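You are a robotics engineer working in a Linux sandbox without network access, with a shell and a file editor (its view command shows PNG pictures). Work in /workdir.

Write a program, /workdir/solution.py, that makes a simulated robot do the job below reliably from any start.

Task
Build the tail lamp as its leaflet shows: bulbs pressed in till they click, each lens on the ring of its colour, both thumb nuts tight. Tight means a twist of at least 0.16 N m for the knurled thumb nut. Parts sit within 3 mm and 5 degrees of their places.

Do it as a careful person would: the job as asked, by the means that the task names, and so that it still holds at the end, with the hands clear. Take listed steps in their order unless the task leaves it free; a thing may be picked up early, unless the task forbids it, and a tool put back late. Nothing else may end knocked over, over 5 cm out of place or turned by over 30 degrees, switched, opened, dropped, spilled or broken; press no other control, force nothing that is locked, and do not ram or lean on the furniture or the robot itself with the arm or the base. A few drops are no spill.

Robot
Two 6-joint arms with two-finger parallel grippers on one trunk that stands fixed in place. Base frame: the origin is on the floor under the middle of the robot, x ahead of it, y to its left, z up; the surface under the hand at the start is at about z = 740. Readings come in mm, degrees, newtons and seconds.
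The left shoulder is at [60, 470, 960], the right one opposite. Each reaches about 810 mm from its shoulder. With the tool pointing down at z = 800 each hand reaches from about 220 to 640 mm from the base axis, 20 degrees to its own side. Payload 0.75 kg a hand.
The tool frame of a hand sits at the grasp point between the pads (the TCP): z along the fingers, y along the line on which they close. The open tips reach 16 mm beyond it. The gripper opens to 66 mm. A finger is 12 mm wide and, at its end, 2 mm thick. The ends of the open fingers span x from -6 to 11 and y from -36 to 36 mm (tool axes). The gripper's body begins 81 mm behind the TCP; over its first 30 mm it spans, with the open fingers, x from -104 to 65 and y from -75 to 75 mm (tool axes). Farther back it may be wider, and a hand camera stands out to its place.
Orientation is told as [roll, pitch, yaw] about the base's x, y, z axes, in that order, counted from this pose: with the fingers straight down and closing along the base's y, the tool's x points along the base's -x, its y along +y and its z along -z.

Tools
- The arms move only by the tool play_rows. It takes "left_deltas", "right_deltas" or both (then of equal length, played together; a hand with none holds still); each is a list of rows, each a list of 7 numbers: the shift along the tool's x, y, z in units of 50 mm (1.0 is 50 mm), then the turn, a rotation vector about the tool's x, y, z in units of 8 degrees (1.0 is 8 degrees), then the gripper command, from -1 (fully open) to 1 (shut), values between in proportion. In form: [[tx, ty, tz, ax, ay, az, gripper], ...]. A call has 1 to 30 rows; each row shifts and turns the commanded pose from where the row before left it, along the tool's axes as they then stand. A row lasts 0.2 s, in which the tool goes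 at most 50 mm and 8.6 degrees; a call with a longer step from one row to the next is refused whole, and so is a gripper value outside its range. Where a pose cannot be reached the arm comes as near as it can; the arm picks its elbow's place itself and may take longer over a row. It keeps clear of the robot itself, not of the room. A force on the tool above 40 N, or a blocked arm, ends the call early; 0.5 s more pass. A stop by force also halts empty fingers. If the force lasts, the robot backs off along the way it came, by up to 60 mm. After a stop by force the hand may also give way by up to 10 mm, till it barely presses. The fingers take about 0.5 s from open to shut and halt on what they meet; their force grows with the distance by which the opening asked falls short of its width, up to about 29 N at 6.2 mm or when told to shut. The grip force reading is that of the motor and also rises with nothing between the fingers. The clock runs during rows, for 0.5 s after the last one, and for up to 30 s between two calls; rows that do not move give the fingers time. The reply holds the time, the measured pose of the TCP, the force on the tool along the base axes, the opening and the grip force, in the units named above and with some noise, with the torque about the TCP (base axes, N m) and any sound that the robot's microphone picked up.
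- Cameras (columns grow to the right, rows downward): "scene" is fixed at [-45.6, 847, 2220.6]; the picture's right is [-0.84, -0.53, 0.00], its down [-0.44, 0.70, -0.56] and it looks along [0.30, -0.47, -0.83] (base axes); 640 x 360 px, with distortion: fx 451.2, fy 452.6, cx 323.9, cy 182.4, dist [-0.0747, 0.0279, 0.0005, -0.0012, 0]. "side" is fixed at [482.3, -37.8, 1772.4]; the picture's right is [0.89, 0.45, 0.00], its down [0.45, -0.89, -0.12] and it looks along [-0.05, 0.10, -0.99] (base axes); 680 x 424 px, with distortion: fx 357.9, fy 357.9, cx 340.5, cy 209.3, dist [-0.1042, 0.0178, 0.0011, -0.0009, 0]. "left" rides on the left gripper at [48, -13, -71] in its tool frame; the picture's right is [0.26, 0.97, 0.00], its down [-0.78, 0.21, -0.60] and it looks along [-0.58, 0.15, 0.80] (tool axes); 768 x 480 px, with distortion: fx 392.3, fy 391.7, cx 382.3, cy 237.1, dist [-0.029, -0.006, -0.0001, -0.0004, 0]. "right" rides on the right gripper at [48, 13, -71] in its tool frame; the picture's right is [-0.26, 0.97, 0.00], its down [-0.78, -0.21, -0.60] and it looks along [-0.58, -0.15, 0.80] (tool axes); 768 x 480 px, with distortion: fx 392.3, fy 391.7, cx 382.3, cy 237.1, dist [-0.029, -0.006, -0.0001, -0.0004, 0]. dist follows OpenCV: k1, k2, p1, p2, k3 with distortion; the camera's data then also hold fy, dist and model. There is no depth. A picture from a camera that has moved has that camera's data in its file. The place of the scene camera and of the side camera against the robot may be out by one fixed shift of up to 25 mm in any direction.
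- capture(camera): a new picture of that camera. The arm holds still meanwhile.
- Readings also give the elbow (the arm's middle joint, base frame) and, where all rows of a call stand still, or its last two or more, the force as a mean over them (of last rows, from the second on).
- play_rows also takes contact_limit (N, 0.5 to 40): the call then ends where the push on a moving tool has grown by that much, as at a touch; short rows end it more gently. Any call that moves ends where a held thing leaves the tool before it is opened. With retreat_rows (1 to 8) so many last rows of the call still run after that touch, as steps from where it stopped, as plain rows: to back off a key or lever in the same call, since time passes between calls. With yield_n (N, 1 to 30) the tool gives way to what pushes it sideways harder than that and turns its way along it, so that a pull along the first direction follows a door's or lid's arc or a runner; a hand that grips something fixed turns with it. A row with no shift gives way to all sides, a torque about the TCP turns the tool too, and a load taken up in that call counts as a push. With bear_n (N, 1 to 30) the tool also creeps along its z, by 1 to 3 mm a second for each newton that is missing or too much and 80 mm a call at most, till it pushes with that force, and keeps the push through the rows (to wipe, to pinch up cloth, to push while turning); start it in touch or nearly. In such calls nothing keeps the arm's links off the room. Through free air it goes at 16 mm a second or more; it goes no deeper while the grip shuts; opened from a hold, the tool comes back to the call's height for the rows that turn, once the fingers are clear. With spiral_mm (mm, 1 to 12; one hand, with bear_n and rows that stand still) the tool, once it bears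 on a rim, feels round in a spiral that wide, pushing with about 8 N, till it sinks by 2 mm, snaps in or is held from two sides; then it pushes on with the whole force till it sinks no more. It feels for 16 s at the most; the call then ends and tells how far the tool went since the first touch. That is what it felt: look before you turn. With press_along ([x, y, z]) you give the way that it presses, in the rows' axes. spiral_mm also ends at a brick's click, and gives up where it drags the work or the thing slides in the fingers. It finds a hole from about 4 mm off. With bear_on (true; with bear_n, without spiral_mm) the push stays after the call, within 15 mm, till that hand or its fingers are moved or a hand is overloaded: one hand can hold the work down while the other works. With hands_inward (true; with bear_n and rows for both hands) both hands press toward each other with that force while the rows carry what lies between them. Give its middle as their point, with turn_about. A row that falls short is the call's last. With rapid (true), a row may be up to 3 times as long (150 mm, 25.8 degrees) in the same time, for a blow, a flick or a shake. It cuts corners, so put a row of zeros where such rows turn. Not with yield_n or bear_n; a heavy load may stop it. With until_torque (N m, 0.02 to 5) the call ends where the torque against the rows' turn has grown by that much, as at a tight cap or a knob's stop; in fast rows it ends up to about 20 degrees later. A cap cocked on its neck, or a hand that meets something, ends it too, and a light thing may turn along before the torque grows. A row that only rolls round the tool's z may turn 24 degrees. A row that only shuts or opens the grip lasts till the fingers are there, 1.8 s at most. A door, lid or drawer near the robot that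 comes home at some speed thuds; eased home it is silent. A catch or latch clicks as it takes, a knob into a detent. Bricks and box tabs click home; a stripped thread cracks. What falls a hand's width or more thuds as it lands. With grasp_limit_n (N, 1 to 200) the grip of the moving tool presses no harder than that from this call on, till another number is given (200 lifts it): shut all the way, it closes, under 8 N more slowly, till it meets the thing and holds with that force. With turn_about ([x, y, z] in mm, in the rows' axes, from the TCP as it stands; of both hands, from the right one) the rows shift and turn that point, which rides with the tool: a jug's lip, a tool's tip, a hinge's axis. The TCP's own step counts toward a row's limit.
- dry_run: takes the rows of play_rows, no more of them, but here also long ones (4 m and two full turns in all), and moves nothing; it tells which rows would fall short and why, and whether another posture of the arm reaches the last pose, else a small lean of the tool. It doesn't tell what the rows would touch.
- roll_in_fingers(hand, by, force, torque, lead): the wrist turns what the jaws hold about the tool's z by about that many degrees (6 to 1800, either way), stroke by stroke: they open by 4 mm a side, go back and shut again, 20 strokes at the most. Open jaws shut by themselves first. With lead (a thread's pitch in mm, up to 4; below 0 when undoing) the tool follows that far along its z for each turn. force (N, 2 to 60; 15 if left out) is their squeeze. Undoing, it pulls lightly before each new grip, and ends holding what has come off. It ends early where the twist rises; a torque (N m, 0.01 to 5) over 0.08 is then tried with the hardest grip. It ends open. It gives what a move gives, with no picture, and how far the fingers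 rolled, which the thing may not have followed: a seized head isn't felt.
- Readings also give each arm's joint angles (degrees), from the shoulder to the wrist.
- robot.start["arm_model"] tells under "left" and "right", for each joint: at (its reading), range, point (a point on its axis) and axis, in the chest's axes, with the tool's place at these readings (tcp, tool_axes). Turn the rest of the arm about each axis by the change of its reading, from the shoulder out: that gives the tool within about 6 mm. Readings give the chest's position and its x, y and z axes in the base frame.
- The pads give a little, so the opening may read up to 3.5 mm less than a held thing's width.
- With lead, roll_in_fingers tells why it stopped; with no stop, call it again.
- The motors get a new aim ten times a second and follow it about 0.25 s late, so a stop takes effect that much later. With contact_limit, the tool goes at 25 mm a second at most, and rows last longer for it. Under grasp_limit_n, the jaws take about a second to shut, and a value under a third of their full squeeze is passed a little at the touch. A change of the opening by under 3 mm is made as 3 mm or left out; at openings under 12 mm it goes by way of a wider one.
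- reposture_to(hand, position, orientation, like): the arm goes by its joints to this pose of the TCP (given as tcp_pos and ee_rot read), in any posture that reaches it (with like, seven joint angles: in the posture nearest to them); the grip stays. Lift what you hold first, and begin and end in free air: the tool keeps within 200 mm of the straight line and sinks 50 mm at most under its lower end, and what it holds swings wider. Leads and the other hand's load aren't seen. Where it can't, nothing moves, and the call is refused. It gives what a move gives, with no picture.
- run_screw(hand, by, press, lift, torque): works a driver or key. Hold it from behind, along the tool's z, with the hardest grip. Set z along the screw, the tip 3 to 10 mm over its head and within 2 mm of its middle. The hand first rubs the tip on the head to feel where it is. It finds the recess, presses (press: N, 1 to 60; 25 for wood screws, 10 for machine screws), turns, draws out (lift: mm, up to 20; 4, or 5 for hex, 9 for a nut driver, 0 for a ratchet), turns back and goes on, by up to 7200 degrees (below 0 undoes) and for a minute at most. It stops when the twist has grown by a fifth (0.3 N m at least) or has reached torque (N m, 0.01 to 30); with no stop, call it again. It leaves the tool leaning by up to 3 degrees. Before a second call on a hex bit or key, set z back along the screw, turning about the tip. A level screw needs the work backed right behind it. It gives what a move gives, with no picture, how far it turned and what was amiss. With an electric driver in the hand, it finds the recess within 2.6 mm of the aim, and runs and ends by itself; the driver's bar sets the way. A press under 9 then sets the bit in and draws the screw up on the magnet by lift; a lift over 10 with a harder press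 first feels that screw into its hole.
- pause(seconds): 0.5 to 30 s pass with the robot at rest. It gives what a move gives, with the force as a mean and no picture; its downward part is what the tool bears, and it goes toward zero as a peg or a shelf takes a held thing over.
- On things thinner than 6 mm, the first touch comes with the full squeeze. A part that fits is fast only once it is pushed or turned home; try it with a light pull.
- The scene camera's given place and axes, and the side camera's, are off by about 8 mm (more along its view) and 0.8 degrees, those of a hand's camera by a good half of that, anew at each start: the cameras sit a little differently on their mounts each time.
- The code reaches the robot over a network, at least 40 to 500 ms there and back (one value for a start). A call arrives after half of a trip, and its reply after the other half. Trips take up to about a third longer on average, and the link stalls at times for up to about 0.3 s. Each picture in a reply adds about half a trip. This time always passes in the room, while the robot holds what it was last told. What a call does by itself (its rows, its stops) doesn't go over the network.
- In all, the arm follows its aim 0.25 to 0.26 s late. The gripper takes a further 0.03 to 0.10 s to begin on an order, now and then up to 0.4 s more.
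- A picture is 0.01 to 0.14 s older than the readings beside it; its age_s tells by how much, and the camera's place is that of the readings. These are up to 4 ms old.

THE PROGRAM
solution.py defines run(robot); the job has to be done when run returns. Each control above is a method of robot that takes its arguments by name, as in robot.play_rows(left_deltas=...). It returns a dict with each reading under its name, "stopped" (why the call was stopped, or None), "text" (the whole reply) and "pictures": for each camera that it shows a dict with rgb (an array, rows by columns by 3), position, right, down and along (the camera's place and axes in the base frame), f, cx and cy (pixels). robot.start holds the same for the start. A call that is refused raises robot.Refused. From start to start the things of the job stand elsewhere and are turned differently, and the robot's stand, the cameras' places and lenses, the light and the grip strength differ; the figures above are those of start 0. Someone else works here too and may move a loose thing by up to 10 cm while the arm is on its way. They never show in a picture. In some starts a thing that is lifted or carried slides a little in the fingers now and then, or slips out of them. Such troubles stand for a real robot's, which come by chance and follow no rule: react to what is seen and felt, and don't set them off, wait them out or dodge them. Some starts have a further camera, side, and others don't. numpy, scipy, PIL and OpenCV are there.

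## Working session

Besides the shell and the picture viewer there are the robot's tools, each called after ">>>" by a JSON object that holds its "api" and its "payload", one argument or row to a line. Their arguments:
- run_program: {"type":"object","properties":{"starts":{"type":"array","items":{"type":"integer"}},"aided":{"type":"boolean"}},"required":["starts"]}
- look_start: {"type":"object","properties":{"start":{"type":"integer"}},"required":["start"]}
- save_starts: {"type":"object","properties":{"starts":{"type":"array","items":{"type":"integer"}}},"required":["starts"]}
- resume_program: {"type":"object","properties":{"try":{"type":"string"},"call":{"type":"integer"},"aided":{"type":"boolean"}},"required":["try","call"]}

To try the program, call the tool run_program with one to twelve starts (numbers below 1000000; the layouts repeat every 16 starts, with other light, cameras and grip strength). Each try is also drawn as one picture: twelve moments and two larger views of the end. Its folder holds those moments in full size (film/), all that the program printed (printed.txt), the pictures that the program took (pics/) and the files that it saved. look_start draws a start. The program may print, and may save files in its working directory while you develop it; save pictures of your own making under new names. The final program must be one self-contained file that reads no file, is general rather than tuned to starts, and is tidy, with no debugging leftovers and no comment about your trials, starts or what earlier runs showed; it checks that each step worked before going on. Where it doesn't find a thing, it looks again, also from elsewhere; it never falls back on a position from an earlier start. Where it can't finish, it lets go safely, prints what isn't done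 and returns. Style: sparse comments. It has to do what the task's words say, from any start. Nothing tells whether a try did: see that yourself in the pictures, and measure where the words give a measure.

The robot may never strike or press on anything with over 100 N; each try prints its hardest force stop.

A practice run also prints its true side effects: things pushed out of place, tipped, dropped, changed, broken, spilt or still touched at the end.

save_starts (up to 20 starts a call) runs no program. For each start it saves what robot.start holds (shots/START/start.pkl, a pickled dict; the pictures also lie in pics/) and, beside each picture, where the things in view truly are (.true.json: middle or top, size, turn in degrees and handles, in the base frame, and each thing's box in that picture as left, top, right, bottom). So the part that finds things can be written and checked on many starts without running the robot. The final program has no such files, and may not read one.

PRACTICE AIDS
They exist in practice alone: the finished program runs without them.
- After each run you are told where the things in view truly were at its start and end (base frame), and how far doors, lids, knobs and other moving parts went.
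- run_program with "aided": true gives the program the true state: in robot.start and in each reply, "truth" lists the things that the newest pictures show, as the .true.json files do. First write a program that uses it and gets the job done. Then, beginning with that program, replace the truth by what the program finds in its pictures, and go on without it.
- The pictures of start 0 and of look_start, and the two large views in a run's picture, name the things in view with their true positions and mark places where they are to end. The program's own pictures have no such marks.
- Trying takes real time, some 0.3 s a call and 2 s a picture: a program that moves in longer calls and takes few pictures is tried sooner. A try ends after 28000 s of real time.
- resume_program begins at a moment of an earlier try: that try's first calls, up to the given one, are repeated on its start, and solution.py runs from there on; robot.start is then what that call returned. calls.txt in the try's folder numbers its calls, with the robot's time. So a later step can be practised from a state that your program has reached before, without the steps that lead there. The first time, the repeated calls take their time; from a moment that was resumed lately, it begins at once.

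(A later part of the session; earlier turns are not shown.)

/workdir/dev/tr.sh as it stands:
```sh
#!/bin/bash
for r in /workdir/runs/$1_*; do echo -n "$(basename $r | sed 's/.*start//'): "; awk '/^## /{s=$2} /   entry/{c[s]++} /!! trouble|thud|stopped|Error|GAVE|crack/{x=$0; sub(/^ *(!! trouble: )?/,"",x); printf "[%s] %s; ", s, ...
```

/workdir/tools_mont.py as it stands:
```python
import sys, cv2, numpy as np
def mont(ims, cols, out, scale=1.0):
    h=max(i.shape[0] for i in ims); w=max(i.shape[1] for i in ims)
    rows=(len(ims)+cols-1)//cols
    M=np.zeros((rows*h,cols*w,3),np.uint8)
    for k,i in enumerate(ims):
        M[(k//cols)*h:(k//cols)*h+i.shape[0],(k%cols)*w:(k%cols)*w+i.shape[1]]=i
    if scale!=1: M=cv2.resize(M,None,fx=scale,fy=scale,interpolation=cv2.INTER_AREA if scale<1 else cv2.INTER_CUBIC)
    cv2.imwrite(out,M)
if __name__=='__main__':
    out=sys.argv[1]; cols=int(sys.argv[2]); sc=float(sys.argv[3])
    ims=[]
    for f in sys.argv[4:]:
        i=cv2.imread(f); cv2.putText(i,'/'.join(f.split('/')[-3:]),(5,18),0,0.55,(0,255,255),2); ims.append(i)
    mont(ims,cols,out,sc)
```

>>> {"api": "run_program", "payload": {
  "starts": [83,89,90,95,80,81,82,84,86,87,91,94]
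}}

```text
start 83: the program ran to its end; ended at 1240 s after 804 calls; force stops 0; side effects: none; picture: runs/035_start83/film.png
truly, at the start (base frame, mm): tail lamp housing middle [450.0, 29.0, 757.0], turned -100.0 degrees; lamp reflector middle [396.0, 257.0, 750.0], turned -116.0 degrees; orange lens middle [319.0, -369.0, 765.0], turned -96.0 degrees; lamp reflector middle [422.0, 342.0, 750.0], turned 99.0 degrees; red lens middle [481.0, -259.0, 765.0], turned -86.0 degrees; lamp reflector middle [616.0, 298.0, 750.0], turned 154.0 degrees; white lens middle [386.0, -281.0, 765.0], turned -172.0 degrees; chrome bezel middle [571.0, 1.0, 752.0], turned -96.0 degrees; wedge bulb middle [612.0, 193.0, 750.0], turned -82.0 degrees; wedge bulb middle [343.0, -21.0, 750.0], turned -142.0 degrees; wedge bulb middle [276.0, -224.0, 750.0], turned 4.0 degrees; knurled thumb nut middle [518.0, -178.0, 747.0], turned -157.0 degrees; knurled thumb nut middle [289.0, -135.0, 747.0], turned 113.0 degrees; kit box leaflet middle [664.0, -380.0, 873.0], turned 84.0 degrees; dirty filter middle [420.0, -501.0, 762.0], turned -93.0 degrees
truly, at the end (base frame, mm): tail lamp housing middle [453.0, 41.0, 757.0], turned -105.0 degrees; lamp reflector middle [440.0, -30.0, 766.0], turned 170.0 degrees; orange lens middle [479.0, 109.0, 781.0], turned -173.0 degrees; lamp reflector middle [479.0, 109.0, 766.0], turned 82.0 degrees; red lens middle [460.0, 39.0, 781.0], turned -121.0 degrees; lamp reflector middle [459.0, 39.0, 766.0], turned 165.0 degrees; white lens middle [442.0, -31.0, 781.0], turned 154.0 degrees; chrome bezel middle [459.0, 39.0, 763.0], turned -105.0 degrees; wedge bulb middle [440.0, -30.0, 779.0], turned 75.0 degrees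; wedge bulb middle [459.0, 39.0, 779.0], turned -105.0 degrees; wedge bulb middle [478.0, 108.0, 779.0], turned -106.0 degrees; knurled thumb nut middle [424.0, -92.0, 774.0], turned 77.0 degrees; knurled thumb nut middle [495.0, 170.0, 774.0], turned 49.0 degrees; dirty filter middle [420.0, -501.0, 762.0], turned -93.0 degrees; wing nut middle [372.0, -672.0, 873.0], turned -96.0 degrees; kit box leaflet middle [664.0, -380.0, 873.0], turned 84.0 degrees
truly, parts that move: blue kit box left side turns from 90 (shut) to 0 (open) degrees: 0 at the start, 0 to 0 on the way, 0 at the end; blue kit box left lid wing turns from 90 (shut) to 0 (open) degrees: 0 at the start, 0 to 0 on the way, 0 at the end
== checkpoint end call 804 view 158 clock 1239.7
ALL DONE, troubles: 1
calls 804 pictures 158 clock 1239.7 real 3129 cpu 58

start 89: the program ran to its end; ended at 1182 s after 807 calls; force stops 0; side effects: none; picture: runs/035_start89/film.png
truly, at the start (base frame, mm): tail lamp housing middle [399.0, -6.0, 757.0], turned -89.0 degrees; lamp reflector middle [268.0, 192.0, 750.0], turned -93.0 degrees; orange lens middle [439.0, -234.0, 765.0], turned -99.0 degrees; lamp reflector middle [347.0, 248.0, 750.0], turned -60.0 degrees; red lens middle [410.0, -375.0, 765.0], turned 9.0 degrees; lamp reflector middle [493.0, 219.0, 750.0], turned 56.0 degrees; white lens middle [313.0, -296.0, 765.0], turned -82.0 degrees; chrome bezel middle [521.0, -3.0, 752.0], turned -89.0 degrees; wedge bulb middle [428.0, 275.0, 750.0], turned 101.0 degrees; wedge bulb middle [242.0, -181.0, 750.0], turned 114.0 degrees; wedge bulb middle [255.0, 284.0, 750.0], turned 160.0 degrees; knurled thumb nut middle [305.0, -70.0, 747.0], turned 25.0 degrees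; knurled thumb nut middle [238.0, -18.0, 747.0], turned 172.0 degrees; kit box leaflet middle [660.0, -370.0, 873.0], turned 91.0 degrees; dirty filter middle [432.0, -520.0, 762.0], turned -86.0 degrees
truly, at the end (base frame, mm): tail lamp housing middle [405.0, 1.0, 757.0], turned -93.0 degrees; lamp reflector middle [408.0, -71.0, 766.0], turned -23.0 degrees; orange lens middle [416.0, 72.0, 781.0], turned -118.0 degrees; lamp reflector middle [412.0, 1.0, 766.0], turned -3.0 degrees; red lens middle [413.0, 1.0, 781.0], turned 81.0 degrees; lamp reflector middle [416.0, 73.0, 766.0], turned 109.0 degrees; white lens middle [409.0, -71.0, 781.0], turned -74.0 degrees; chrome bezel middle [412.0, 1.0, 763.0], turned -93.0 degrees; wedge bulb middle [416.0, 73.0, 779.0], turned -92.0 degrees; wedge bulb middle [412.0, 1.0, 779.0], turned -93.0 degrees; wedge bulb middle [408.0, -71.0, 779.0], turned 87.0 degrees; knurled thumb nut middle [419.0, 137.0, 774.0], turned -90.0 degrees; knurled thumb nut middle [405.0, -135.0, 774.0], turned 153.0 degrees; dirty filter middle [432.0, -520.0, 762.0], turned -86.0 degrees; wing nut middle [405.0, -696.0, 873.0], turned -89.0 degrees; air cleaner lid middle [406.0, -756.0, 866.0], turned -89.0 degrees
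truly, parts that move: blue kit box left back ear turns from 90 (shut) to 0 (open) degrees: 0 at the start, 0 to 0 on the way, 0 at the end; blue kit box left lid wing turns from 90 (shut) to 0 (open) degrees: 0 at the start, 0 to 0 on the way, 0 at the end
== checkpoint end call 807 view 148 clock 1182.0
ALL DONE, troubles: 0
calls 807 pictures 148 clock 1182.0 real 3137 cpu 48

start 90: the program ran to its end; ended at 1053 s after 771 calls; force stops 0; side effects: none; picture: runs/035_start90/film.png
truly, at the start (base frame, mm): tail lamp housing middle [434.0, 15.0, 757.0], turned -89.0 degrees; lamp reflector middle [308.0, 381.0, 750.0], turned -30.0 degrees; orange lens middle [316.0, -347.0, 765.0], turned -20.0 degrees; lamp reflector middle [430.0, 331.0, 750.0], turned 14.0 degrees; red lens middle [324.0, -110.0, 765.0], turned 134.0 degrees; lamp reflector middle [552.0, 370.0, 750.0], turned -144.0 degrees; white lens middle [435.0, -283.0, 765.0], turned 77.0 degrees; chrome bezel middle [544.0, 54.0, 752.0], turned -89.0 degrees; wedge bulb middle [530.0, 262.0, 750.0], turned 27.0 degrees; wedge bulb middle [473.0, 243.0, 750.0], turned 92.0 degrees; wedge bulb middle [408.0, -179.0, 750.0], turned 146.0 degrees; knurled thumb nut middle [407.0, 248.0, 747.0], turned -162.0 degrees; knurled thumb nut middle [517.0, -213.0, 747.0], turned 66.0 degrees; dirty filter middle [456.0, -463.0, 762.0], turned -86.0 degrees; kit box leaflet middle [684.0, -313.0, 873.0], turned 91.0 degrees
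truly, at the end (base frame, mm): tail lamp housing middle [441.0, 28.0, 757.0], turned -91.0 degrees; lamp reflector middle [449.0, 100.0, 766.0], turned -60.0 degrees; orange lens middle [449.0, 100.0, 781.0], turned -76.0 degrees; lamp reflector middle [448.0, 28.0, 766.0], turned -35.0 degrees; red lens middle [449.0, 28.0, 781.0], turned 131.0 degrees; lamp reflector middle [447.0, -44.0, 766.0], turned 129.0 degrees; white lens middle [447.0, -44.0, 781.0], turned 88.0 degrees; chrome bezel middle [448.0, 27.0, 763.0], turned -91.0 degrees; wedge bulb middle [447.0, -44.0, 779.0], turned 89.0 degrees; wedge bulb middle [448.0, 28.0, 779.0], turned 90.0 degrees; knurled thumb nut middle [449.0, 164.0, 774.0], turned 83.0 degrees; knurled thumb nut middle [446.0, -108.0, 774.0], turned -5.0 degrees; dirty filter middle [456.0, -463.0, 762.0], turned -86.0 degrees; wing nut middle [430.0, -639.0, 873.0], turned -89.0 degrees; air cleaner lid middle [432.0, -699.0, 866.0], turned -89.0 degrees; new filter middle [432.0, -699.0, 836.0], turned -89.0 degrees
truly, parts that move: blue kit box left back ear turns from 90 (shut) to 0 (open) degrees: 0 at the start, 0 to 0 on the way, 0 at the end
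== checkpoint end call 771 view 145 clock 1053.0
ALL DONE, troubles: 0
calls 771 pictures 145 clock 1053.0 real 2580 cpu 46

start 95: the program ran to its end; ended at 1125 s after 822 calls; force stops 0; side effects: none; picture: runs/035_start95/film.png
truly, at the start (base frame, mm): tail lamp housing middle [408.0, -24.0, 757.0], turned -93.0 degrees; lamp reflector middle [356.0, 198.0, 750.0], turned 29.0 degrees; orange lens middle [396.0, -227.0, 765.0], turned -91.0 degrees; lamp reflector middle [446.0, 275.0, 750.0], turned 101.0 degrees; red lens middle [296.0, -303.0, 765.0], turned 152.0 degrees; lamp reflector middle [546.0, 212.0, 750.0], turned -122.0 degrees; white lens middle [416.0, -366.0, 765.0], turned -33.0 degrees; chrome bezel middle [530.0, -40.0, 752.0], turned -93.0 degrees; wedge bulb middle [448.0, 191.0, 750.0], turned -169.0 degrees; wedge bulb middle [261.0, 145.0, 750.0], turned -136.0 degrees; wedge bulb middle [290.0, 295.0, 750.0], turned -158.0 degrees; knurled thumb nut middle [285.0, -60.0, 747.0], turned -115.0 degrees; knurled thumb nut middle [324.0, -230.0, 747.0], turned -156.0 degrees; kit box leaflet middle [641.0, -416.0, 873.0], turned 87.0 degrees; dirty filter middle [403.0, -549.0, 762.0], turned -90.0 degrees
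truly, at the end (base frame, mm): tail lamp housing middle [406.0, -22.0, 757.0], turned -97.0 degrees; lamp reflector middle [422.0, 48.0, 766.0], turned 14.0 degrees; orange lens middle [421.0, 48.0, 781.0], turned -122.0 degrees; lamp reflector middle [414.0, -23.0, 766.0], turned 65.0 degrees; red lens middle [413.0, -22.0, 781.0], turned 163.0 degrees; lamp reflector middle [404.0, -94.0, 766.0], turned 164.0 degrees; white lens middle [404.0, -94.0, 781.0], turned -7.0 degrees; chrome bezel middle [413.0, -23.0, 763.0], turned -97.0 degrees; wedge bulb middle [422.0, 49.0, 779.0], turned 83.0 degrees; wedge bulb middle [413.0, -23.0, 779.0], turned 83.0 degrees; wedge bulb middle [404.0, -94.0, 779.0], turned 83.0 degrees; knurled thumb nut middle [430.0, 112.0, 774.0], turned 154.0 degrees; knurled thumb nut middle [396.0, -158.0, 774.0], turned 150.0 degrees; dirty filter middle [403.0, -549.0, 762.0], turned -90.0 degrees; wing nut middle [363.0, -722.0, 873.0], turned -93.0 degrees; kit box leaflet middle [641.0, -416.0, 873.0], turned 87.0 degrees
truly, parts that move: blue kit box left lid wing turns from 90 (shut) to 0 (open) degrees: 0 at the start, 0 to 0 on the way, 0 at the end; blue kit box left back ear turns from 90 (shut) to 0 (open) degrees: 0 at the start, 0 to 0 on the way, 0 at the end
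== checkpoint end call 822 view 149 clock 1124.9
ALL DONE, troubles: 1
calls 822 pictures 149 clock 1124.9 real 3054 cpu 54

start 80: the program ran to its end; ended at 1492 s after 888 calls; force stops 0; side effects: none; picture: runs/035_start80/film.png
truly, at the start (base frame, mm): tail lamp housing middle [496.0, 61.0, 757.0], turned -92.0 degrees; lamp reflector middle [423.0, 276.0, 750.0], turned 88.0 degrees; orange lens middle [574.0, -297.0, 765.0], turned 123.0 degrees; lamp reflector middle [515.0, 296.0, 750.0], turned -14.0 degrees; red lens middle [330.0, -144.0, 765.0], turned 9.0 degrees; lamp reflector middle [603.0, 305.0, 750.0], turned 42.0 degrees; white lens middle [427.0, -238.0, 765.0], turned 146.0 degrees; chrome bezel middle [612.0, 57.0, 752.0], turned -92.0 degrees; wedge bulb middle [444.0, 404.0, 750.0], turned 142.0 degrees; wedge bulb middle [524.0, 369.0, 750.0], turned -45.0 degrees; wedge bulb middle [321.0, 137.0, 750.0], turned 105.0 degrees; knurled thumb nut middle [401.0, -114.0, 747.0], turned -56.0 degrees; knurled thumb nut middle [411.0, 27.0, 747.0], turned 27.0 degrees
truly, at the end (base frame, mm): tail lamp housing middle [495.0, 59.0, 757.0], turned -99.0 degrees; orange lens middle [513.0, 129.0, 781.0], turned 147.0 degrees; lamp reflector middle [491.0, -13.0, 766.0], turned 5.0 degrees; red lens middle [502.0, 58.0, 781.0], turned 81.0 degrees; lamp reflector middle [513.0, 129.0, 766.0], turned 116.0 degrees; white lens middle [491.0, -12.0, 781.0], turned 107.0 degrees; chrome bezel middle [501.0, 59.0, 763.0], turned -99.0 degrees; wedge bulb middle [502.0, 58.0, 779.0], turned -99.0 degrees; wedge bulb middle [513.0, 129.0, 779.0], turned -99.0 degrees; wedge bulb middle [490.0, -13.0, 779.0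], turned 81.0 degrees; knurled thumb nut middle [480.0, -76.0, 774.0], turned -96.0 degrees; knurled thumb nut middle [523.0, 193.0, 774.0], turned -60.0 degrees; wing nut middle [455.0, -628.0, 873.0], turned -92.0 degrees; dirty filter middle [492.0, -454.0, 762.0], turned -89.0 degrees; air cleaner lid middle [453.0, -688.0, 866.0], turned -92.0 degrees; new filter middle [453.0, -688.0, 836.0], turned -92.0 degrees
truly, parts that move: blue kit box left side turns from 90 (shut) to 0 (open) degrees: 0 at the start, 0 to 0 on the way, 0 at the end
== checkpoint end call 888 view 160 clock 1491.8
ALL DONE, troubles: 1
calls 888 pictures 160 clock 1491.8 real 3308 cpu 60

start 81: the program ran to its end; ended at 1310 s after 954 calls; force stops 0; side effects: none; picture: runs/035_start81/film.png
truly, at the start (base frame, mm): tail lamp housing middle [477.0, -10.0, 757.0], turned -86.0 degrees; lamp reflector middle [330.0, 180.0, 750.0], turned 38.0 degrees; orange lens middle [560.0, -215.0, 765.0], turned -8.0 degrees; lamp reflector middle [582.0, 216.0, 750.0], turned -169.0 degrees; red lens middle [409.0, -250.0, 765.0], turned -6.0 degrees; lamp reflector middle [425.0, 240.0, 750.0], turned 116.0 degrees; white lens middle [331.0, -139.0, 765.0], turned -42.0 degrees; chrome bezel middle [582.0, 4.0, 752.0], turned -87.0 degrees; wedge bulb middle [442.0, 316.0, 750.0], turned -134.0 degrees; wedge bulb middle [363.0, -41.0, 750.0], turned -85.0 degrees; wedge bulb middle [384.0, -335.0, 750.0], turned -119.0 degrees; knurled thumb nut middle [332.0, -212.0, 747.0], turned 1.0 degrees; knurled thumb nut middle [314.0, -56.0, 747.0], turned 38.0 degrees
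truly, at the end (base frame, mm): tail lamp housing middle [485.0, 0.0, 757.0], turned -90.0 degrees; lamp reflector middle [493.0, 0.0, 766.0], turned 94.0 degrees; orange lens middle [493.0, 71.0, 781.0], turned 33.0 degrees; lamp reflector middle [492.0, -72.0, 766.0], turned 96.0 degrees; red lens middle [492.0, 0.0, 781.0], turned -40.0 degrees; white lens middle [492.0, -72.0, 781.0], turned -45.0 degrees; chrome bezel middle [491.0, 0.0, 763.0], turned -90.0 degrees; wedge bulb middle [492.0, 0.0, 779.0], turned 89.0 degrees; wedge bulb middle [493.0, 72.0, 779.0], turned -91.0 degrees; wedge bulb middle [492.0, -72.0, 779.0], turned 89.0 degrees; knurled thumb nut middle [492.0, -136.0, 774.0], turned -30.0 degrees; knurled thumb nut middle [493.0, 136.0, 774.0], turned -45.0 degrees; dirty filter middle [506.0, -515.0, 762.0], turned -84.0 degrees; wing nut middle [484.0, -691.0, 873.0], turned -87.0 degrees; air cleaner lid middle [487.0, -751.0, 866.0], turned -87.0 degrees; new filter middle [487.0, -751.0, 836.0], turned -87.0 degrees
truly, parts that move: blue kit box left lid wing turns from 90 (shut) to 0 (open) degrees: 0 at the start, 0 to 0 on the way, 0 at the end; blue kit box left back ear turns from 90 (shut) to 0 (open) degrees: 0 at the start, 0 to 0 on the way, 0 at the end
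== checkpoint end call 954 view 161 clock 1309.5
ALL DONE, troubles: 1
calls 954 pictures 161 clock 1309.5 real 3334 cpu 54

start 82: the program ran to its end; ended at 1232 s after 786 calls; force stops 0; side effects: none; picture: runs/035_start82/film.png
truly, at the start (base frame, mm): tail lamp housing middle [407.0, 1.0, 757.0], turned -94.0 degrees; lamp reflector middle [317.0, 224.0, 750.0], turned 40.0 degrees; orange lens middle [408.0, -372.0, 765.0], turned 90.0 degrees; lamp reflector middle [478.0, 229.0, 750.0], turned -36.0 degrees; red lens middle [292.0, -206.0, 765.0], turned -159.0 degrees; lamp reflector middle [403.0, 315.0, 750.0], turned -94.0 degrees; white lens middle [309.0, -351.0, 765.0], turned -32.0 degrees; chrome bezel middle [530.0, -23.0, 752.0], turned -95.0 degrees; wedge bulb middle [466.0, 319.0, 750.0], turned -58.0 degrees; wedge bulb middle [268.0, -61.0, 750.0], turned -149.0 degrees; wedge bulb middle [247.0, 15.0, 750.0], turned -94.0 degrees; knurled thumb nut middle [468.0, -229.0, 747.0], turned -116.0 degrees; knurled thumb nut middle [221.0, -336.0, 747.0], turned 146.0 degrees; kit box leaflet middle [627.0, -403.0, 873.0], turned 85.0 degrees; dirty filter middle [383.0, -527.0, 762.0], turned -92.0 degrees
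truly, at the end (base frame, mm): tail lamp housing middle [411.0, 11.0, 757.0], turned -98.0 degrees; lamp reflector middle [409.0, -61.0, 766.0], turned -36.0 degrees; orange lens middle [429.0, 81.0, 781.0], turned -167.0 degrees; lamp reflector middle [428.0, 81.0, 766.0], turned -55.0 degrees; red lens middle [419.0, 10.0, 781.0], turned 137.0 degrees; lamp reflector middle [419.0, 10.0, 766.0], turned -96.0 degrees; white lens middle [409.0, -60.0, 781.0], turned 40.0 degrees; chrome bezel middle [418.0, 10.0, 763.0], turned -98.0 degrees; wedge bulb middle [418.0, 10.0, 779.0], turned 83.0 degrees; wedge bulb middle [428.0, 81.0, 779.0], turned -98.0 degrees; wedge bulb middle [409.0, -61.0, 779.0], turned 84.0 degrees; knurled thumb nut middle [437.0, 145.0, 774.0], turned 98.0 degrees; knurled thumb nut middle [400.0, -125.0, 774.0], turned 117.0 degrees; dirty filter middle [383.0, -527.0, 762.0], turned -92.0 degrees; wing nut middle [338.0, -698.0, 873.0], turned -95.0 degrees; air cleaner lid middle [332.0, -758.0, 866.0], turned -95.0 degrees
truly, parts that move: blue kit box left lid wing turns from 90 (shut) to 0 (open) degrees: 0 at the start, 0 to 0 on the way, 0 at the end
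== checkpoint end call 786 view 146 clock 1231.8
ALL DONE, troubles: 0
calls 786 pictures 146 clock 1231.8 real 3077 cpu 42

start 84: the program ran to its end; ended at 1488 s after 928 calls; force stops 0; side effects: none; picture: runs/035_start84/film.png
truly, at the start (base frame, mm): tail lamp housing middle [482.0, -51.0, 757.0], turned -90.0 degrees; lamp reflector middle [435.0, 272.0, 750.0], turned -107.0 degrees; orange lens middle [536.0, -296.0, 765.0], turned -162.0 degrees; lamp reflector middle [516.0, 300.0, 750.0], turned 82.0 degrees; red lens middle [355.0, -280.0, 765.0], turned 75.0 degrees; lamp reflector middle [594.0, 310.0, 750.0], turned -70.0 degrees; white lens middle [415.0, -364.0, 765.0], turned 88.0 degrees; chrome bezel middle [586.0, 1.0, 752.0], turned -90.0 degrees; wedge bulb middle [313.0, -134.0, 750.0], turned -76.0 degrees; wedge bulb middle [556.0, 222.0, 750.0], turned 127.0 degrees; wedge bulb middle [318.0, 316.0, 750.0], turned 66.0 degrees; knurled thumb nut middle [392.0, 148.0, 747.0], turned 177.0 degrees; knurled thumb nut middle [296.0, -15.0, 747.0], turned 42.0 degrees
truly, at the end (base frame, mm): tail lamp housing middle [483.0, -36.0, 757.0], turned -94.0 degrees; lamp reflector middle [485.0, -108.0, 766.0], turned 159.0 degrees; orange lens middle [494.0, 35.0, 781.0], turned -90.0 degrees; lamp reflector middle [495.0, 36.0, 766.0], turned 16.0 degrees; red lens middle [489.0, -37.0, 781.0], turned 146.0 degrees; lamp reflector middle [489.0, -36.0, 766.0], turned -80.0 degrees; white lens middle [484.0, -107.0, 781.0], turned 114.0 degrees; chrome bezel middle [489.0, -36.0, 763.0], turned -94.0 degrees; wedge bulb middle [494.0, 35.0, 779.0], turned -95.0 degrees; wedge bulb middle [485.0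, -108.0, 779.0], turned 87.0 degrees; wedge bulb middle [490.0, -37.0, 779.0], turned 87.0 degrees; knurled thumb nut middle [498.0, 99.0, 774.0], turned 50.0 degrees; knurled thumb nut middle [481.0, -172.0, 774.0], turned -46.0 degrees; dirty filter middle [482.0, -513.0, 762.0], turned -87.0 degrees; wing nut middle [451.0, -688.0, 873.0], turned -90.0 degrees; air cleaner lid middle [451.0, -748.0, 866.0], turned -90.0 degrees
truly, parts that move: blue kit box left lid wing turns from 90 (shut) to 0 (open) degrees: 0 at the start, 0 to 0 on the way, 0 at the end; blue kit box left side turns from 90 (shut) to 0 (open) degrees: 0 at the start, 0 to 0 on the way, 0 at the end
== checkpoint end call 928 view 157 clock 1487.7
ALL DONE, troubles: 0
calls 928 pictures 157 clock 1487.7 real 3504 cpu 45

start 86: the program ran to its end; ended at 1591 s after 962 calls; force stops 0; side effects: none; picture: runs/035_start86/film.png
truly, at the start (base frame, mm): tail lamp housing middle [491.0, 126.0, 757.0], turned -90.0 degrees; lamp reflector middle [334.0, 346.0, 750.0], turned 29.0 degrees; orange lens middle [375.0, -33.0, 765.0], turned 125.0 degrees; lamp reflector middle [508.0, 431.0, 750.0], turned 17.0 degrees; red lens middle [386.0, -174.0, 765.0], turned -84.0 degrees; lamp reflector middle [433.0, 343.0, 750.0], turned -104.0 degrees; white lens middle [485.0, -144.0, 765.0], turned 88.0 degrees; chrome bezel middle [612.0, 114.0, 752.0], turned -86.0 degrees; wedge bulb middle [556.0, 334.0, 750.0], turned -81.0 degrees; wedge bulb middle [413.0, 432.0, 750.0], turned 92.0 degrees; wedge bulb middle [324.0, 271.0, 750.0], turned -84.0 degrees; knurled thumb nut middle [491.0, 358.0, 747.0], turned 92.0 degrees; knurled thumb nut middle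 [440.0, -249.0, 747.0], turned -106.0 degrees
truly, at the end (base frame, mm): tail lamp housing middle [498.0, 124.0, 757.0], turned -90.0 degrees; lamp reflector middle [505.0, 124.0, 766.0], turned 14.0 degrees; orange lens middle [505.0, 196.0, 781.0], turned 154.0 degrees; lamp reflector middle [505.0, 52.0, 766.0], turned -25.0 degrees; red lens middle [505.0, 124.0, 781.0], turned -51.0 degrees; lamp reflector middle [505.0, 195.0, 766.0], turned -119.0 degrees; white lens middle [505.0, 52.0, 781.0], turned 56.0 degrees; chrome bezel middle [505.0, 125.0, 763.0], turned -90.0 degrees; wedge bulb middle [504.0, 196.0, 779.0], turned -90.0 degrees; wedge bulb middle [505.0, 124.0, 779.0], turned -90.0 degrees; wedge bulb middle [505.0, 52.0, 779.0], turned -90.0 degrees; knurled thumb nut middle [504.0, 260.0, 774.0], turned -34.0 degrees; knurled thumb nut middle [505.0, -12.0, 774.0], turned -113.0 degrees; wing nut middle [529.0, -583.0, 873.0], turned -86.0 degrees; dirty filter middle [547.0, -407.0, 762.0], turned -83.0 degrees; air cleaner lid middle [533.0, -643.0, 866.0], turned -86.0 degrees
== checkpoint end call 962 view 165 clock 1590.8
ALL DONE, troubles: 0
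calls 962 pictures 165 clock 1590.8 real 3737 cpu 61

start 87: the program ran to its end; ended at 1088 s after 813 calls; force stops 0; side effects: none; picture: runs/035_start87/film.png
truly, at the start (base frame, mm): tail lamp housing middle [415.0, 26.0, 757.0], turned -82.0 degrees; lamp reflector middle [274.0, 45.0, 750.0], turned -147.0 degrees; orange lens middle [326.0, -245.0, 765.0], turned 41.0 degrees; lamp reflector middle [228.0, 348.0, 750.0], turned 176.0 degrees; red lens middle [295.0, -131.0, 765.0], turned -148.0 degrees; lamp reflector middle [364.0, 309.0, 750.0], turned 174.0 degrees; white lens middle [508.0, -210.0, 765.0], turned 158.0 degrees; chrome bezel middle [513.0, 150.0, 752.0], turned -84.0 degrees; wedge bulb middle [438.0, 347.0, 750.0], turned 141.0 degrees; wedge bulb middle [313.0, -51.0, 750.0], turned -134.0 degrees; wedge bulb middle [378.0, 218.0, 750.0], turned -40.0 degrees; knurled thumb nut middle [372.0, 386.0, 747.0], turned 78.0 degrees; knurled thumb nut middle [254.0, -58.0, 747.0], turned -116.0 degrees
truly, at the end (base frame, mm): tail lamp housing middle [417.0, 41.0, 757.0], turned -85.0 degrees; lamp reflector middle [424.0, 41.0, 766.0], turned -133.0 degrees; orange lens middle [418.0, 113.0, 781.0], turned -9.0 degrees; lamp reflector middle [430.0, -30.0, 766.0], turned -115.0 degrees; red lens middle [423.0, 42.0, 781.0], turned 164.0 degrees; lamp reflector middle [419.0, 113.0, 766.0], turned 156.0 degrees; white lens middle [430.0, -30.0, 781.0], turned 168.0 degrees; chrome bezel middle [424.0, 41.0, 763.0], turned -86.0 degrees; wedge bulb middle [419.0, 114.0, 779.0], turned -84.0 degrees; wedge bulb middle [430.0, -30.0, 779.0], turned 94.0 degrees; knurled thumb nut middle [414.0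, 177.0, 774.0], turned -66.0 degrees; knurled thumb nut middle [435.0, -94.0, 774.0], turned -151.0 degrees; wing nut middle [458.0, -550.0, 873.0], turned -84.0 degrees; dirty filter middle [469.0, -373.0, 762.0], turned -81.0 degrees; air cleaner lid middle [464.0, -610.0, 866.0], turned -84.0 degrees; new filter middle [464.0, -610.0, 836.0], turned -84.0 degrees
truly, parts that move: blue kit box left lid wing turns from 90 (shut) to 0 (open) degrees: 0 at the start, 0 to 0 on the way, 0 at the end; blue kit box left side turns from 90 (shut) to 0 (open) degrees: 0 at the start, 0 to 0 on the way, 0 at the end; blue kit box left back ear turns from 90 (shut) to 0 (open) degrees: 0 at the start, 0 to 0 on the way, 0 at the end
== checkpoint end call 813 view 148 clock 1087.7
ALL DONE, troubles: 1
calls 813 pictures 148 clock 1087.7 real 2947 cpu 45

start 91: the program ran to its end; ended at 1181 s after 781 calls; force stops 0; side effects: none; picture: runs/035_start91/film.png
truly, at the start (base frame, mm): tail lamp housing middle [411.0, 54.0, 757.0], turned -96.0 degrees; lamp reflector middle [471.0, 355.0, 750.0], turned -10.0 degrees; orange lens middle [464.0, -172.0, 765.0], turned 90.0 degrees; lamp reflector middle [285.0, 376.0, 750.0], turned -150.0 degrees; red lens middle [284.0, -109.0, 765.0], turned -104.0 degrees; lamp reflector middle [515.0, 263.0, 750.0], turned -77.0 degrees; white lens middle [407.0, -279.0, 765.0], turned 56.0 degrees; chrome bezel middle [522.0, 35.0, 752.0], turned -95.0 degrees; wedge bulb middle [310.0, 20.0, 750.0], turned -87.0 degrees; wedge bulb middle [365.0, 246.0, 750.0], turned 178.0 degrees; wedge bulb middle [324.0, 120.0, 750.0], turned 10.0 degrees; knurled thumb nut middle [311.0, 63.0, 747.0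], turned -67.0 degrees; knurled thumb nut middle [228.0, -29.0, 747.0], turned -127.0 degrees; tail lamp leaflet middle [715.0, 143.0, 873.0], turned -86.0 degrees
truly, at the end (base frame, mm): tail lamp housing middle [415.0, 63.0, 757.0], turned -100.0 degrees; lamp reflector middle [410.0, -9.0, 766.0], turned -57.0 degrees; orange lens middle [434.0, 134.0, 781.0], turned 160.0 degrees; lamp reflector middle [421.0, 62.0, 766.0], turned 176.0 degrees; red lens middle [422.0, 62.0, 781.0], turned -92.0 degrees; lamp reflector middle [434.0, 133.0, 766.0], turned -52.0 degrees; white lens middle [411.0, -9.0, 781.0], turned 72.0 degrees; chrome bezel middle [422.0, 62.0, 763.0], turned -100.0 degrees; wedge bulb middle [434.0, 133.0, 779.0], turned -99.0 degrees; wedge bulb middle [409.0, -9.0, 779.0], turned 80.0 degrees; wedge bulb middle [421.0, 62.0, 779.0], turned -98.0 degrees; knurled thumb nut middle [445.0, 196.0, 774.0], turned -144.0 degrees; knurled thumb nut middle [398.0, -72.0, 774.0], turned -160.0 degrees; dirty filter middle [381.0, -470.0, 762.0], turned -92.0 degrees; wing nut middle [337.0, -642.0, 873.0], turned -95.0 degrees; air cleaner lid middle [332.0, -702.0, 866.0], turned -95.0 degrees
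truly, parts that move: blue kit box left lid wing turns from 90 (shut) to 0 (open) degrees: 0 at the start, 0 to 0 on the way, 0 at the end; blue kit box left back ear turns from 90 (shut) to 0 (open) degrees: 0 at the start, 0 to 0 on the way, 0 at the end
== checkpoint end call 781 view 144 clock 1181.2
ALL DONE, troubles: 1
calls 781 pictures 144 clock 1181.2 real 3073 cpu 39

start 94: the program ran to its end; ended at 281 s after 155 calls; force stops 0; side effects: none; picture: runs/035_start94/film.png
truly, at the start (base frame, mm): tail lamp housing middle [446.0, 65.0, 757.0], turned -94.0 degrees; lamp reflector middle [592.0, 287.0, 750.0], turned 135.0 degrees; orange lens middle [464.0, -172.0, 765.0], turned 79.0 degrees; lamp reflector middle [509.0, 329.0, 750.0], turned -22.0 degrees; red lens middle [275.0, -224.0, 765.0], turned 118.0 degrees; lamp reflector middle [370.0, 374.0, 750.0], turned -33.0 degrees; white lens middle [416.0, -313.0, 765.0], turned -102.0 degrees; chrome bezel middle [552.0, 31.0, 752.0], turned -94.0 degrees; wedge bulb middle [497.0, 407.0, 750.0], turned -30.0 degrees; wedge bulb middle [333.0, 265.0, 750.0], turned -141.0 degrees; wedge bulb middle [347.0, -77.0, 750.0], turned -112.0 degrees; knurled thumb nut middle [399.0, -150.0, 747.0], turned -48.0 degrees; knurled thumb nut middle [301.0, -67.0, 747.0], turned -85.0 degrees; tail lamp leaflet middle [756.0, 116.0, 873.0], turned -98.0 degrees
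truly, at the end (base frame, mm): tail lamp housing middle [448.0, 64.0, 757.0], turned -94.0 degrees; lamp reflector middle [621.0, 337.0, 750.0], turned 135.0 degrees; orange lens middle [464.0, -172.0, 765.0], turned 79.0 degrees; lamp reflector middle [455.0, 63.0, 766.0], turned -56.0 degrees; red lens middle [275.0, -224.0, 765.0], turned 118.0 degrees; lamp reflector middle [460.0, 135.0, 766.0], turned -47.0 degrees; white lens middle [416.0, -313.0, 765.0], turned -102.0 degrees; chrome bezel middle [552.0, 31.0, 752.0], turned -94.0 degrees; wedge bulb middle [497.0, 407.0, 750.0], turned -30.0 degrees; wedge bulb middle [333.0, 265.0, 750.0], turned -141.0 degrees; wedge bulb middle [347.0, -77.0, 750.0], turned -112.0 degrees; knurled thumb nut middle [399.0, -150.0, 747.0], turned -48.0 degrees; knurled thumb nut middle [301.0, -67.0, 747.0], turned -85.0 degrees; dirty filter middle [414.0, -475.0, 762.0], turned -91.0 degrees; wing nut middle [371.0, -647.0, 873.0], turned -94.0 degrees; air cleaner lid middle [367.0, -707.0, 866.0], turned -94.0 degrees
truly, parts that move: blue kit box left lid wing turns from 90 (shut) to 0 (open) degrees: 0 at the start, 0 to 0 on the way, 0 at the end
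!! trouble: no reflector can be reached
GAVE UP right reflector no reflector can be reached
calls 155 pictures 59 clock 280.2 real 519 cpu 63
```

```bash
cd /workdir; cp -r dev/src tmp/src_035; dev/tr.sh 035; cat runs/035_start94/out.txt | cut -c1-170 | grep -v "down\|dip" | head -90; cat dev/lib.py dev/h.py
```

```text
80: [3] the reflector is not where it was;  e5×2 DONE
81: [6] the fingers did not get round the bulb;  DONE
82:  DONE
83: [2] the reflector is not where it was;  e4×2 DONE
84:  DONE
86:  DONE
87: [6] the bulb is not where it was;  e1×2 DONE
89:  DONE
90:  DONE
91: [10] [388] play_rows stopped: stopped in row 5 (left hand): the held thing ; [10] the left arm was stopped: stopped in row 5 (left hand): the held thing;  DONE
94: [3] the reflector is not where it was; [3] no reflector can be reached; [3] no reflector can be reached; [3] no reflector can be reached; [3] no reflector can be reached; [3] GAVE UP right reflector no reflector can be reached;  FAILED
95: [5] the bulb is not where it was;  e7×3 DONE
== checkpoint 0 call 0 view 0 clock 0
## 0 finding the parts
[('bezel', 0.92), ('nut', 1.0), ('nut', 1.0), ('bulb', 0.98), ('white lens', 0.96), ('bulb', 0.95), ('orange lens', 0.95), ('reflector', 0.93), ('reflector', 0.87), ('red
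== checkpoint 1 call 79 view 40 clock 140.2
## 1 left reflector
   plans [(3.0, 0.93), (3.0, 0.87), (1.5, 0.84)]
   left lean 0 yaw -33
  view 40 c81 l take fit_round
   spot reflector None 0.85 0.85 [-0.42  0.09  0.  ]
  view 41 c83 l take fit_round
   spot reflector None 0.75 0.75 [ 0.02  0.12 -0.  ]
   grasp error [-0.74  0.41 -0.    0.24 -0.29  0.41] [ 1.2 -0.9 -1.3]
   width 47.7 [ 3.01 -0.97 -0.13]
  view 42 c89 l look_at_load approach
   refit [0.93]   in hand 0.93 [-0.2  -0.19  0.49 -0.21 -1.16  0.04]
   refit [0.98]   lamp 0.98 [ 0.06  0.25  0.01 -0.   -0.01  0.04]
  view 43 c92 l look_at_load insert
   refit [0.87]   in hand 0.87 [-0.07  0.03 -0.44  0.18  0.34 -0.02]
   refit [0.99]   lamp 0.99 [-0.    0.19  0.46  0.    0.    0.02]
   entry [ 0.49  0.23 -1.66] [ 5.4 -4.7 -2.5]
  view 44 c102 l check_seated fit_round
   refit [0.97]   lamp 0.97 [ 0.57 -0.52  0.28  0.04  0.01 -0.32]
   refit [0.88]   seated 0.88 [ 0.51 -0.07  0.51  0.12 -0.72  0.  ]
== checkpoint 2 call 102 view 45 clock 171.7
## 2 middle reflector
   plans [(3.0, 0.93), (1.7, 0.84)]
   left lean 0 yaw -47
  view 45 c104 l take fit_round
   spot reflector None 0.85 0.85 [0.04 0.44 0.  ]
  view 46 c106 l take fit_round
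   spot reflector None 0.76 0.76 [-0.22  0.18  0.  ]
   grasp error [ 0.27 -0.05  0.44  0.13  0.06  0.15] [-2.3  1.5  1.4]
   width 49.0 [-2.73  0.91  2.23]
  view 47 c111 l look_at_load approach
   refit [0.88]   in hand 0.88 [ 0.33 -0.1   0.71 -0.09 -1.16 -0.01]
   refit [0.94]   lamp 0.94 [ 0.48 -0.09 -0.13  0.01  0.01 -0.16]
  view 48 c114 l look_at_load insert
   refit [0.91]   in hand 0.91 [-0.29 -0.12  0.5   0.01  0.12 -0.01]
   refit [0.88]   lamp 0.88 [-0.21  0.07  0.18  0.01  0.01 -0.08]
   entry [-0.11 -0.53 -2.9 ] [-3.   2.8 -0.7]
  view 49 c124 l check_seated fit_round
   refit [0.96]   lamp 0.96 [ 0.96 -0.7   0.23 -0.01  0.02  0.04]
   refit [0.88]   seated 0.88 [ 0.19  0.03  0.44 -0.12 -0.68  0.  ]
== checkpoint 3 call 124 view 50 clock 201.2
## 3 right reflector
   plans [(1.8, 0.84)]
   left lean 28 yaw -46
  view 50 c126 l take fit_round
   spot reflector None 0.82 0.82 [0.15 0.1  0.  ]
  view 51 c128 l take fit_round
   spot reflector None 0.03 0.07 [10.26 11.87  0.  ]
!! trouble: the reflector is not where it was
  view 52 c135 l find_lamp attempt
   refit [0.95]   lamp 0.95 [-0.4  -0.42 -0.06  0.03 -0.01  0.23]
  view 53 c136 l sweep <genexpr>
  view 54 c138 l sweep <genexpr>
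  view 55 c140 l sweep <genexpr>
   plans [(-99.0, 0.93)]
   relay -99.0 []
!! trouble: no reflector can be reached
  view 56 c145 l find_lamp attempt
   refit [0.96]   lamp 0.96 [ 0.19  0.7   0.09  0.03 -0.01  0.14]
   plans [(-99.0, 0.93)]
   relay -99.0 []
!! trouble: no reflector can be reached
  view 57 c150 l find_lamp attempt
   refit [0.95]   lamp 0.95 [-0.09 -0.28  0.14  0.03 -0.01 -0.12]
   plans [(-99.0, 0.93)]
   relay -99.0 []
!! trouble: no reflector can be reached
  view 58 c155 l find_lamp attempt
   refit [0.95]   lamp 0.95 [ 0.02 -0.35  0.03  0.03 -0.01  0.  ]
   plans [(-99.0, 0.93)]
   relay -99.0 []
!! trouble: no reflector can be reached
GAVE UP right reflector no reflector can be reached
import glob,pickle,sys,types,time
sys.path.insert(0,'/workdir'); sys.path.insert(0,'/workdir/dev')
for f in sorted(glob.glob('/workdir/dev/src/*.py')): exec(compile(open(f).read(),f,'exec'))
from tools_mont import mont
np.set_printoptions(precision=2,suppress=True,linewidth=200)
def fake_arm(start,side): return Arm(types.SimpleNamespace(start=pickle.load(open(f'/workdir/shots/{start}/start.pkl','rb'))),side)
def old_view(arm,e):
    arm.reading=camera_pose(e['pic'])@inverse(arm.mount); arm.width=e['r'][arm.side+'_width']; v=View(e['pic'],arm); v.raw=e['pic']['rgb']; return v
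def canvas(v,s=1,box=None):
    im=v.raw[:,:,::-1] if hasattr(v,'raw') else v.rgb[:,:,::-1].astype(np.uint8)
    box=box or (0,0,*v.size); x0,y0,x1,y1=box
    M=np.array([[s,0,(0.5-x0)*s-.5],[0,s,(0.5-y0)*s-.5]]); return cv2.warpAffine(im,M,(int((x1-x0)*s),int((y1-y0)*s)),flags=cv2.INTER_CUBIC),M
def dots(c,uv,col=(0,255,0),r=6):
    im,M=c
    for u in np.reshape(uv,(-1,2))@M[:,:2].T+M[:,2]:
        if np.abs(u).max()<3000: cv2.circle(im,tuple(np.round(u*8).astype(int)),r,col,-1,cv2.LINE_AA,3)
    return c
def label(c,t): cv2.putText(c[0],str(t),(4,16),0,0.5,(0,255,255),1,cv2.LINE_AA); return c
def around(v,P,half):
    u=v.project(P).round().astype(int); return (u[0]-half,u[1]-half,u[0]+half,u[1]+half)
import json,os
class Run:
    def __init__(self,name):
        self.dir=glob.glob(f'/workdir/runs/{name}*')[0] if not name.startswith('/') else name; self.name=os.path.basename(self.dir)
        self.start=int(self.name.split('start')[1]); D=pickle.load(open(self.dir+'/log.pkl','rb')); self.__dict__.update(D)
        self.files=[f for f in sorted(glob.glob(self.dir+'/pics/*.json'),key=lambda f:int(os.path.basename(f).split('_')[0])) if not os.path.basename(f).startswith('000') and 'true' not in f and ('left' in f or 'right' in f)]
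        self.files=self.files[len(self.files)-len(self.views):]
    def find(self,*tags): return [i for i,e in enumerate(self.views) if all(t in e['tag'] for t in tags)]
    def view(self,i,final=False):
        e=self.views[i]; p=json.load(open(self.files[i])); p['rgb']=cv2.imread(self.files[i][:-4]+'png')[:,:,::-1].copy()
        a=fake_arm(0,e['side']); a.mount=e['mount']; a.bias=self.bias[e['side']] if final else e['bias']; a.reading=camera_pose(p)@inverse(a.mount); a.width=e['width']
        v=View(p,a); v.raw=p['rgb']; v.e=e; v.index=i; return v
    def to_true(self):
        h=[t for t in self.truth if 'housing' in t['name']][0]
        return flat_pose([*h['centre'][:2],740],h['yaw']+90)@flat_pose([5,0,0])@inverse(self.housing)
_starts={}
def fake_arm(start,side):
    if start not in _starts: _starts[start]=pickle.load(open(f'/workdir/shots/{start}/start.pkl','rb'))
    return Arm(types.SimpleNamespace(start=_starts[start]),side)
def state_of(r,i):
    return pickle.loads(r.views[i]['state'])
def bench_at(r,i):
    g={}; src=open('/workdir/dev/log.py').read(); src=src[src.index('def restore'):src.index('def checkpoint')]; exec(src,globals())
    fake_arm(0,'left'); b=[c for c in globals().values() if isinstance(c,type) and issubclass(c,Bench)][-1](types.SimpleNamespace(start=_starts[0])); restore(b,state_of(r,i)); return b
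def fit_pic(v,shape,T,s=2,half=None,col=(0,255,0),c=None):
    c=c or canvas(v,s,around(v,apply(T,getattr(shape,'middle',0*Z)),half) if half else None); P,n=shape.edges(v,T); uv=v.project(apply(T,P)); return dots(c,uv[v.sees(uv)],col,7)
# usage: h.py cols scale run:idx ...   overlays the state after that view
exec(open('/workdir/dev/lib.py').read())
ims=[]
for a in sys.argv[3:]:
    name,i=a.split(':'); r=Run(name); i=int(i)%len(r.views); v=r.view(i); b=bench_at(r,min(i+1,len(r.views)-1)); arm=getattr(b,v.e['side']); c=canvas(v)
    if not arm.load: arm=getattr(bench_at(r,i),v.e['side'])
    if arm.load: fit_pic(v,arm.load.shape,v.tool@arm.held,c=c)
    b0=bench_at(r,i); b.lamp=b0.lamp
    fit_pic(v,b.lamp,b.housing,c=c,col=(255,255,0))
    im=c[0][::-1,::-1].copy(); cv2.putText(im,f"{name[-4:]} {i} c{v.e['call']} {v.e['tag'][1]}",(5,22),0,0.7,(0,255,255),2); ims.append(im)
mont(ims,int(sys.argv[1]),'tmp/a.png',float(sys.argv[2]))
```

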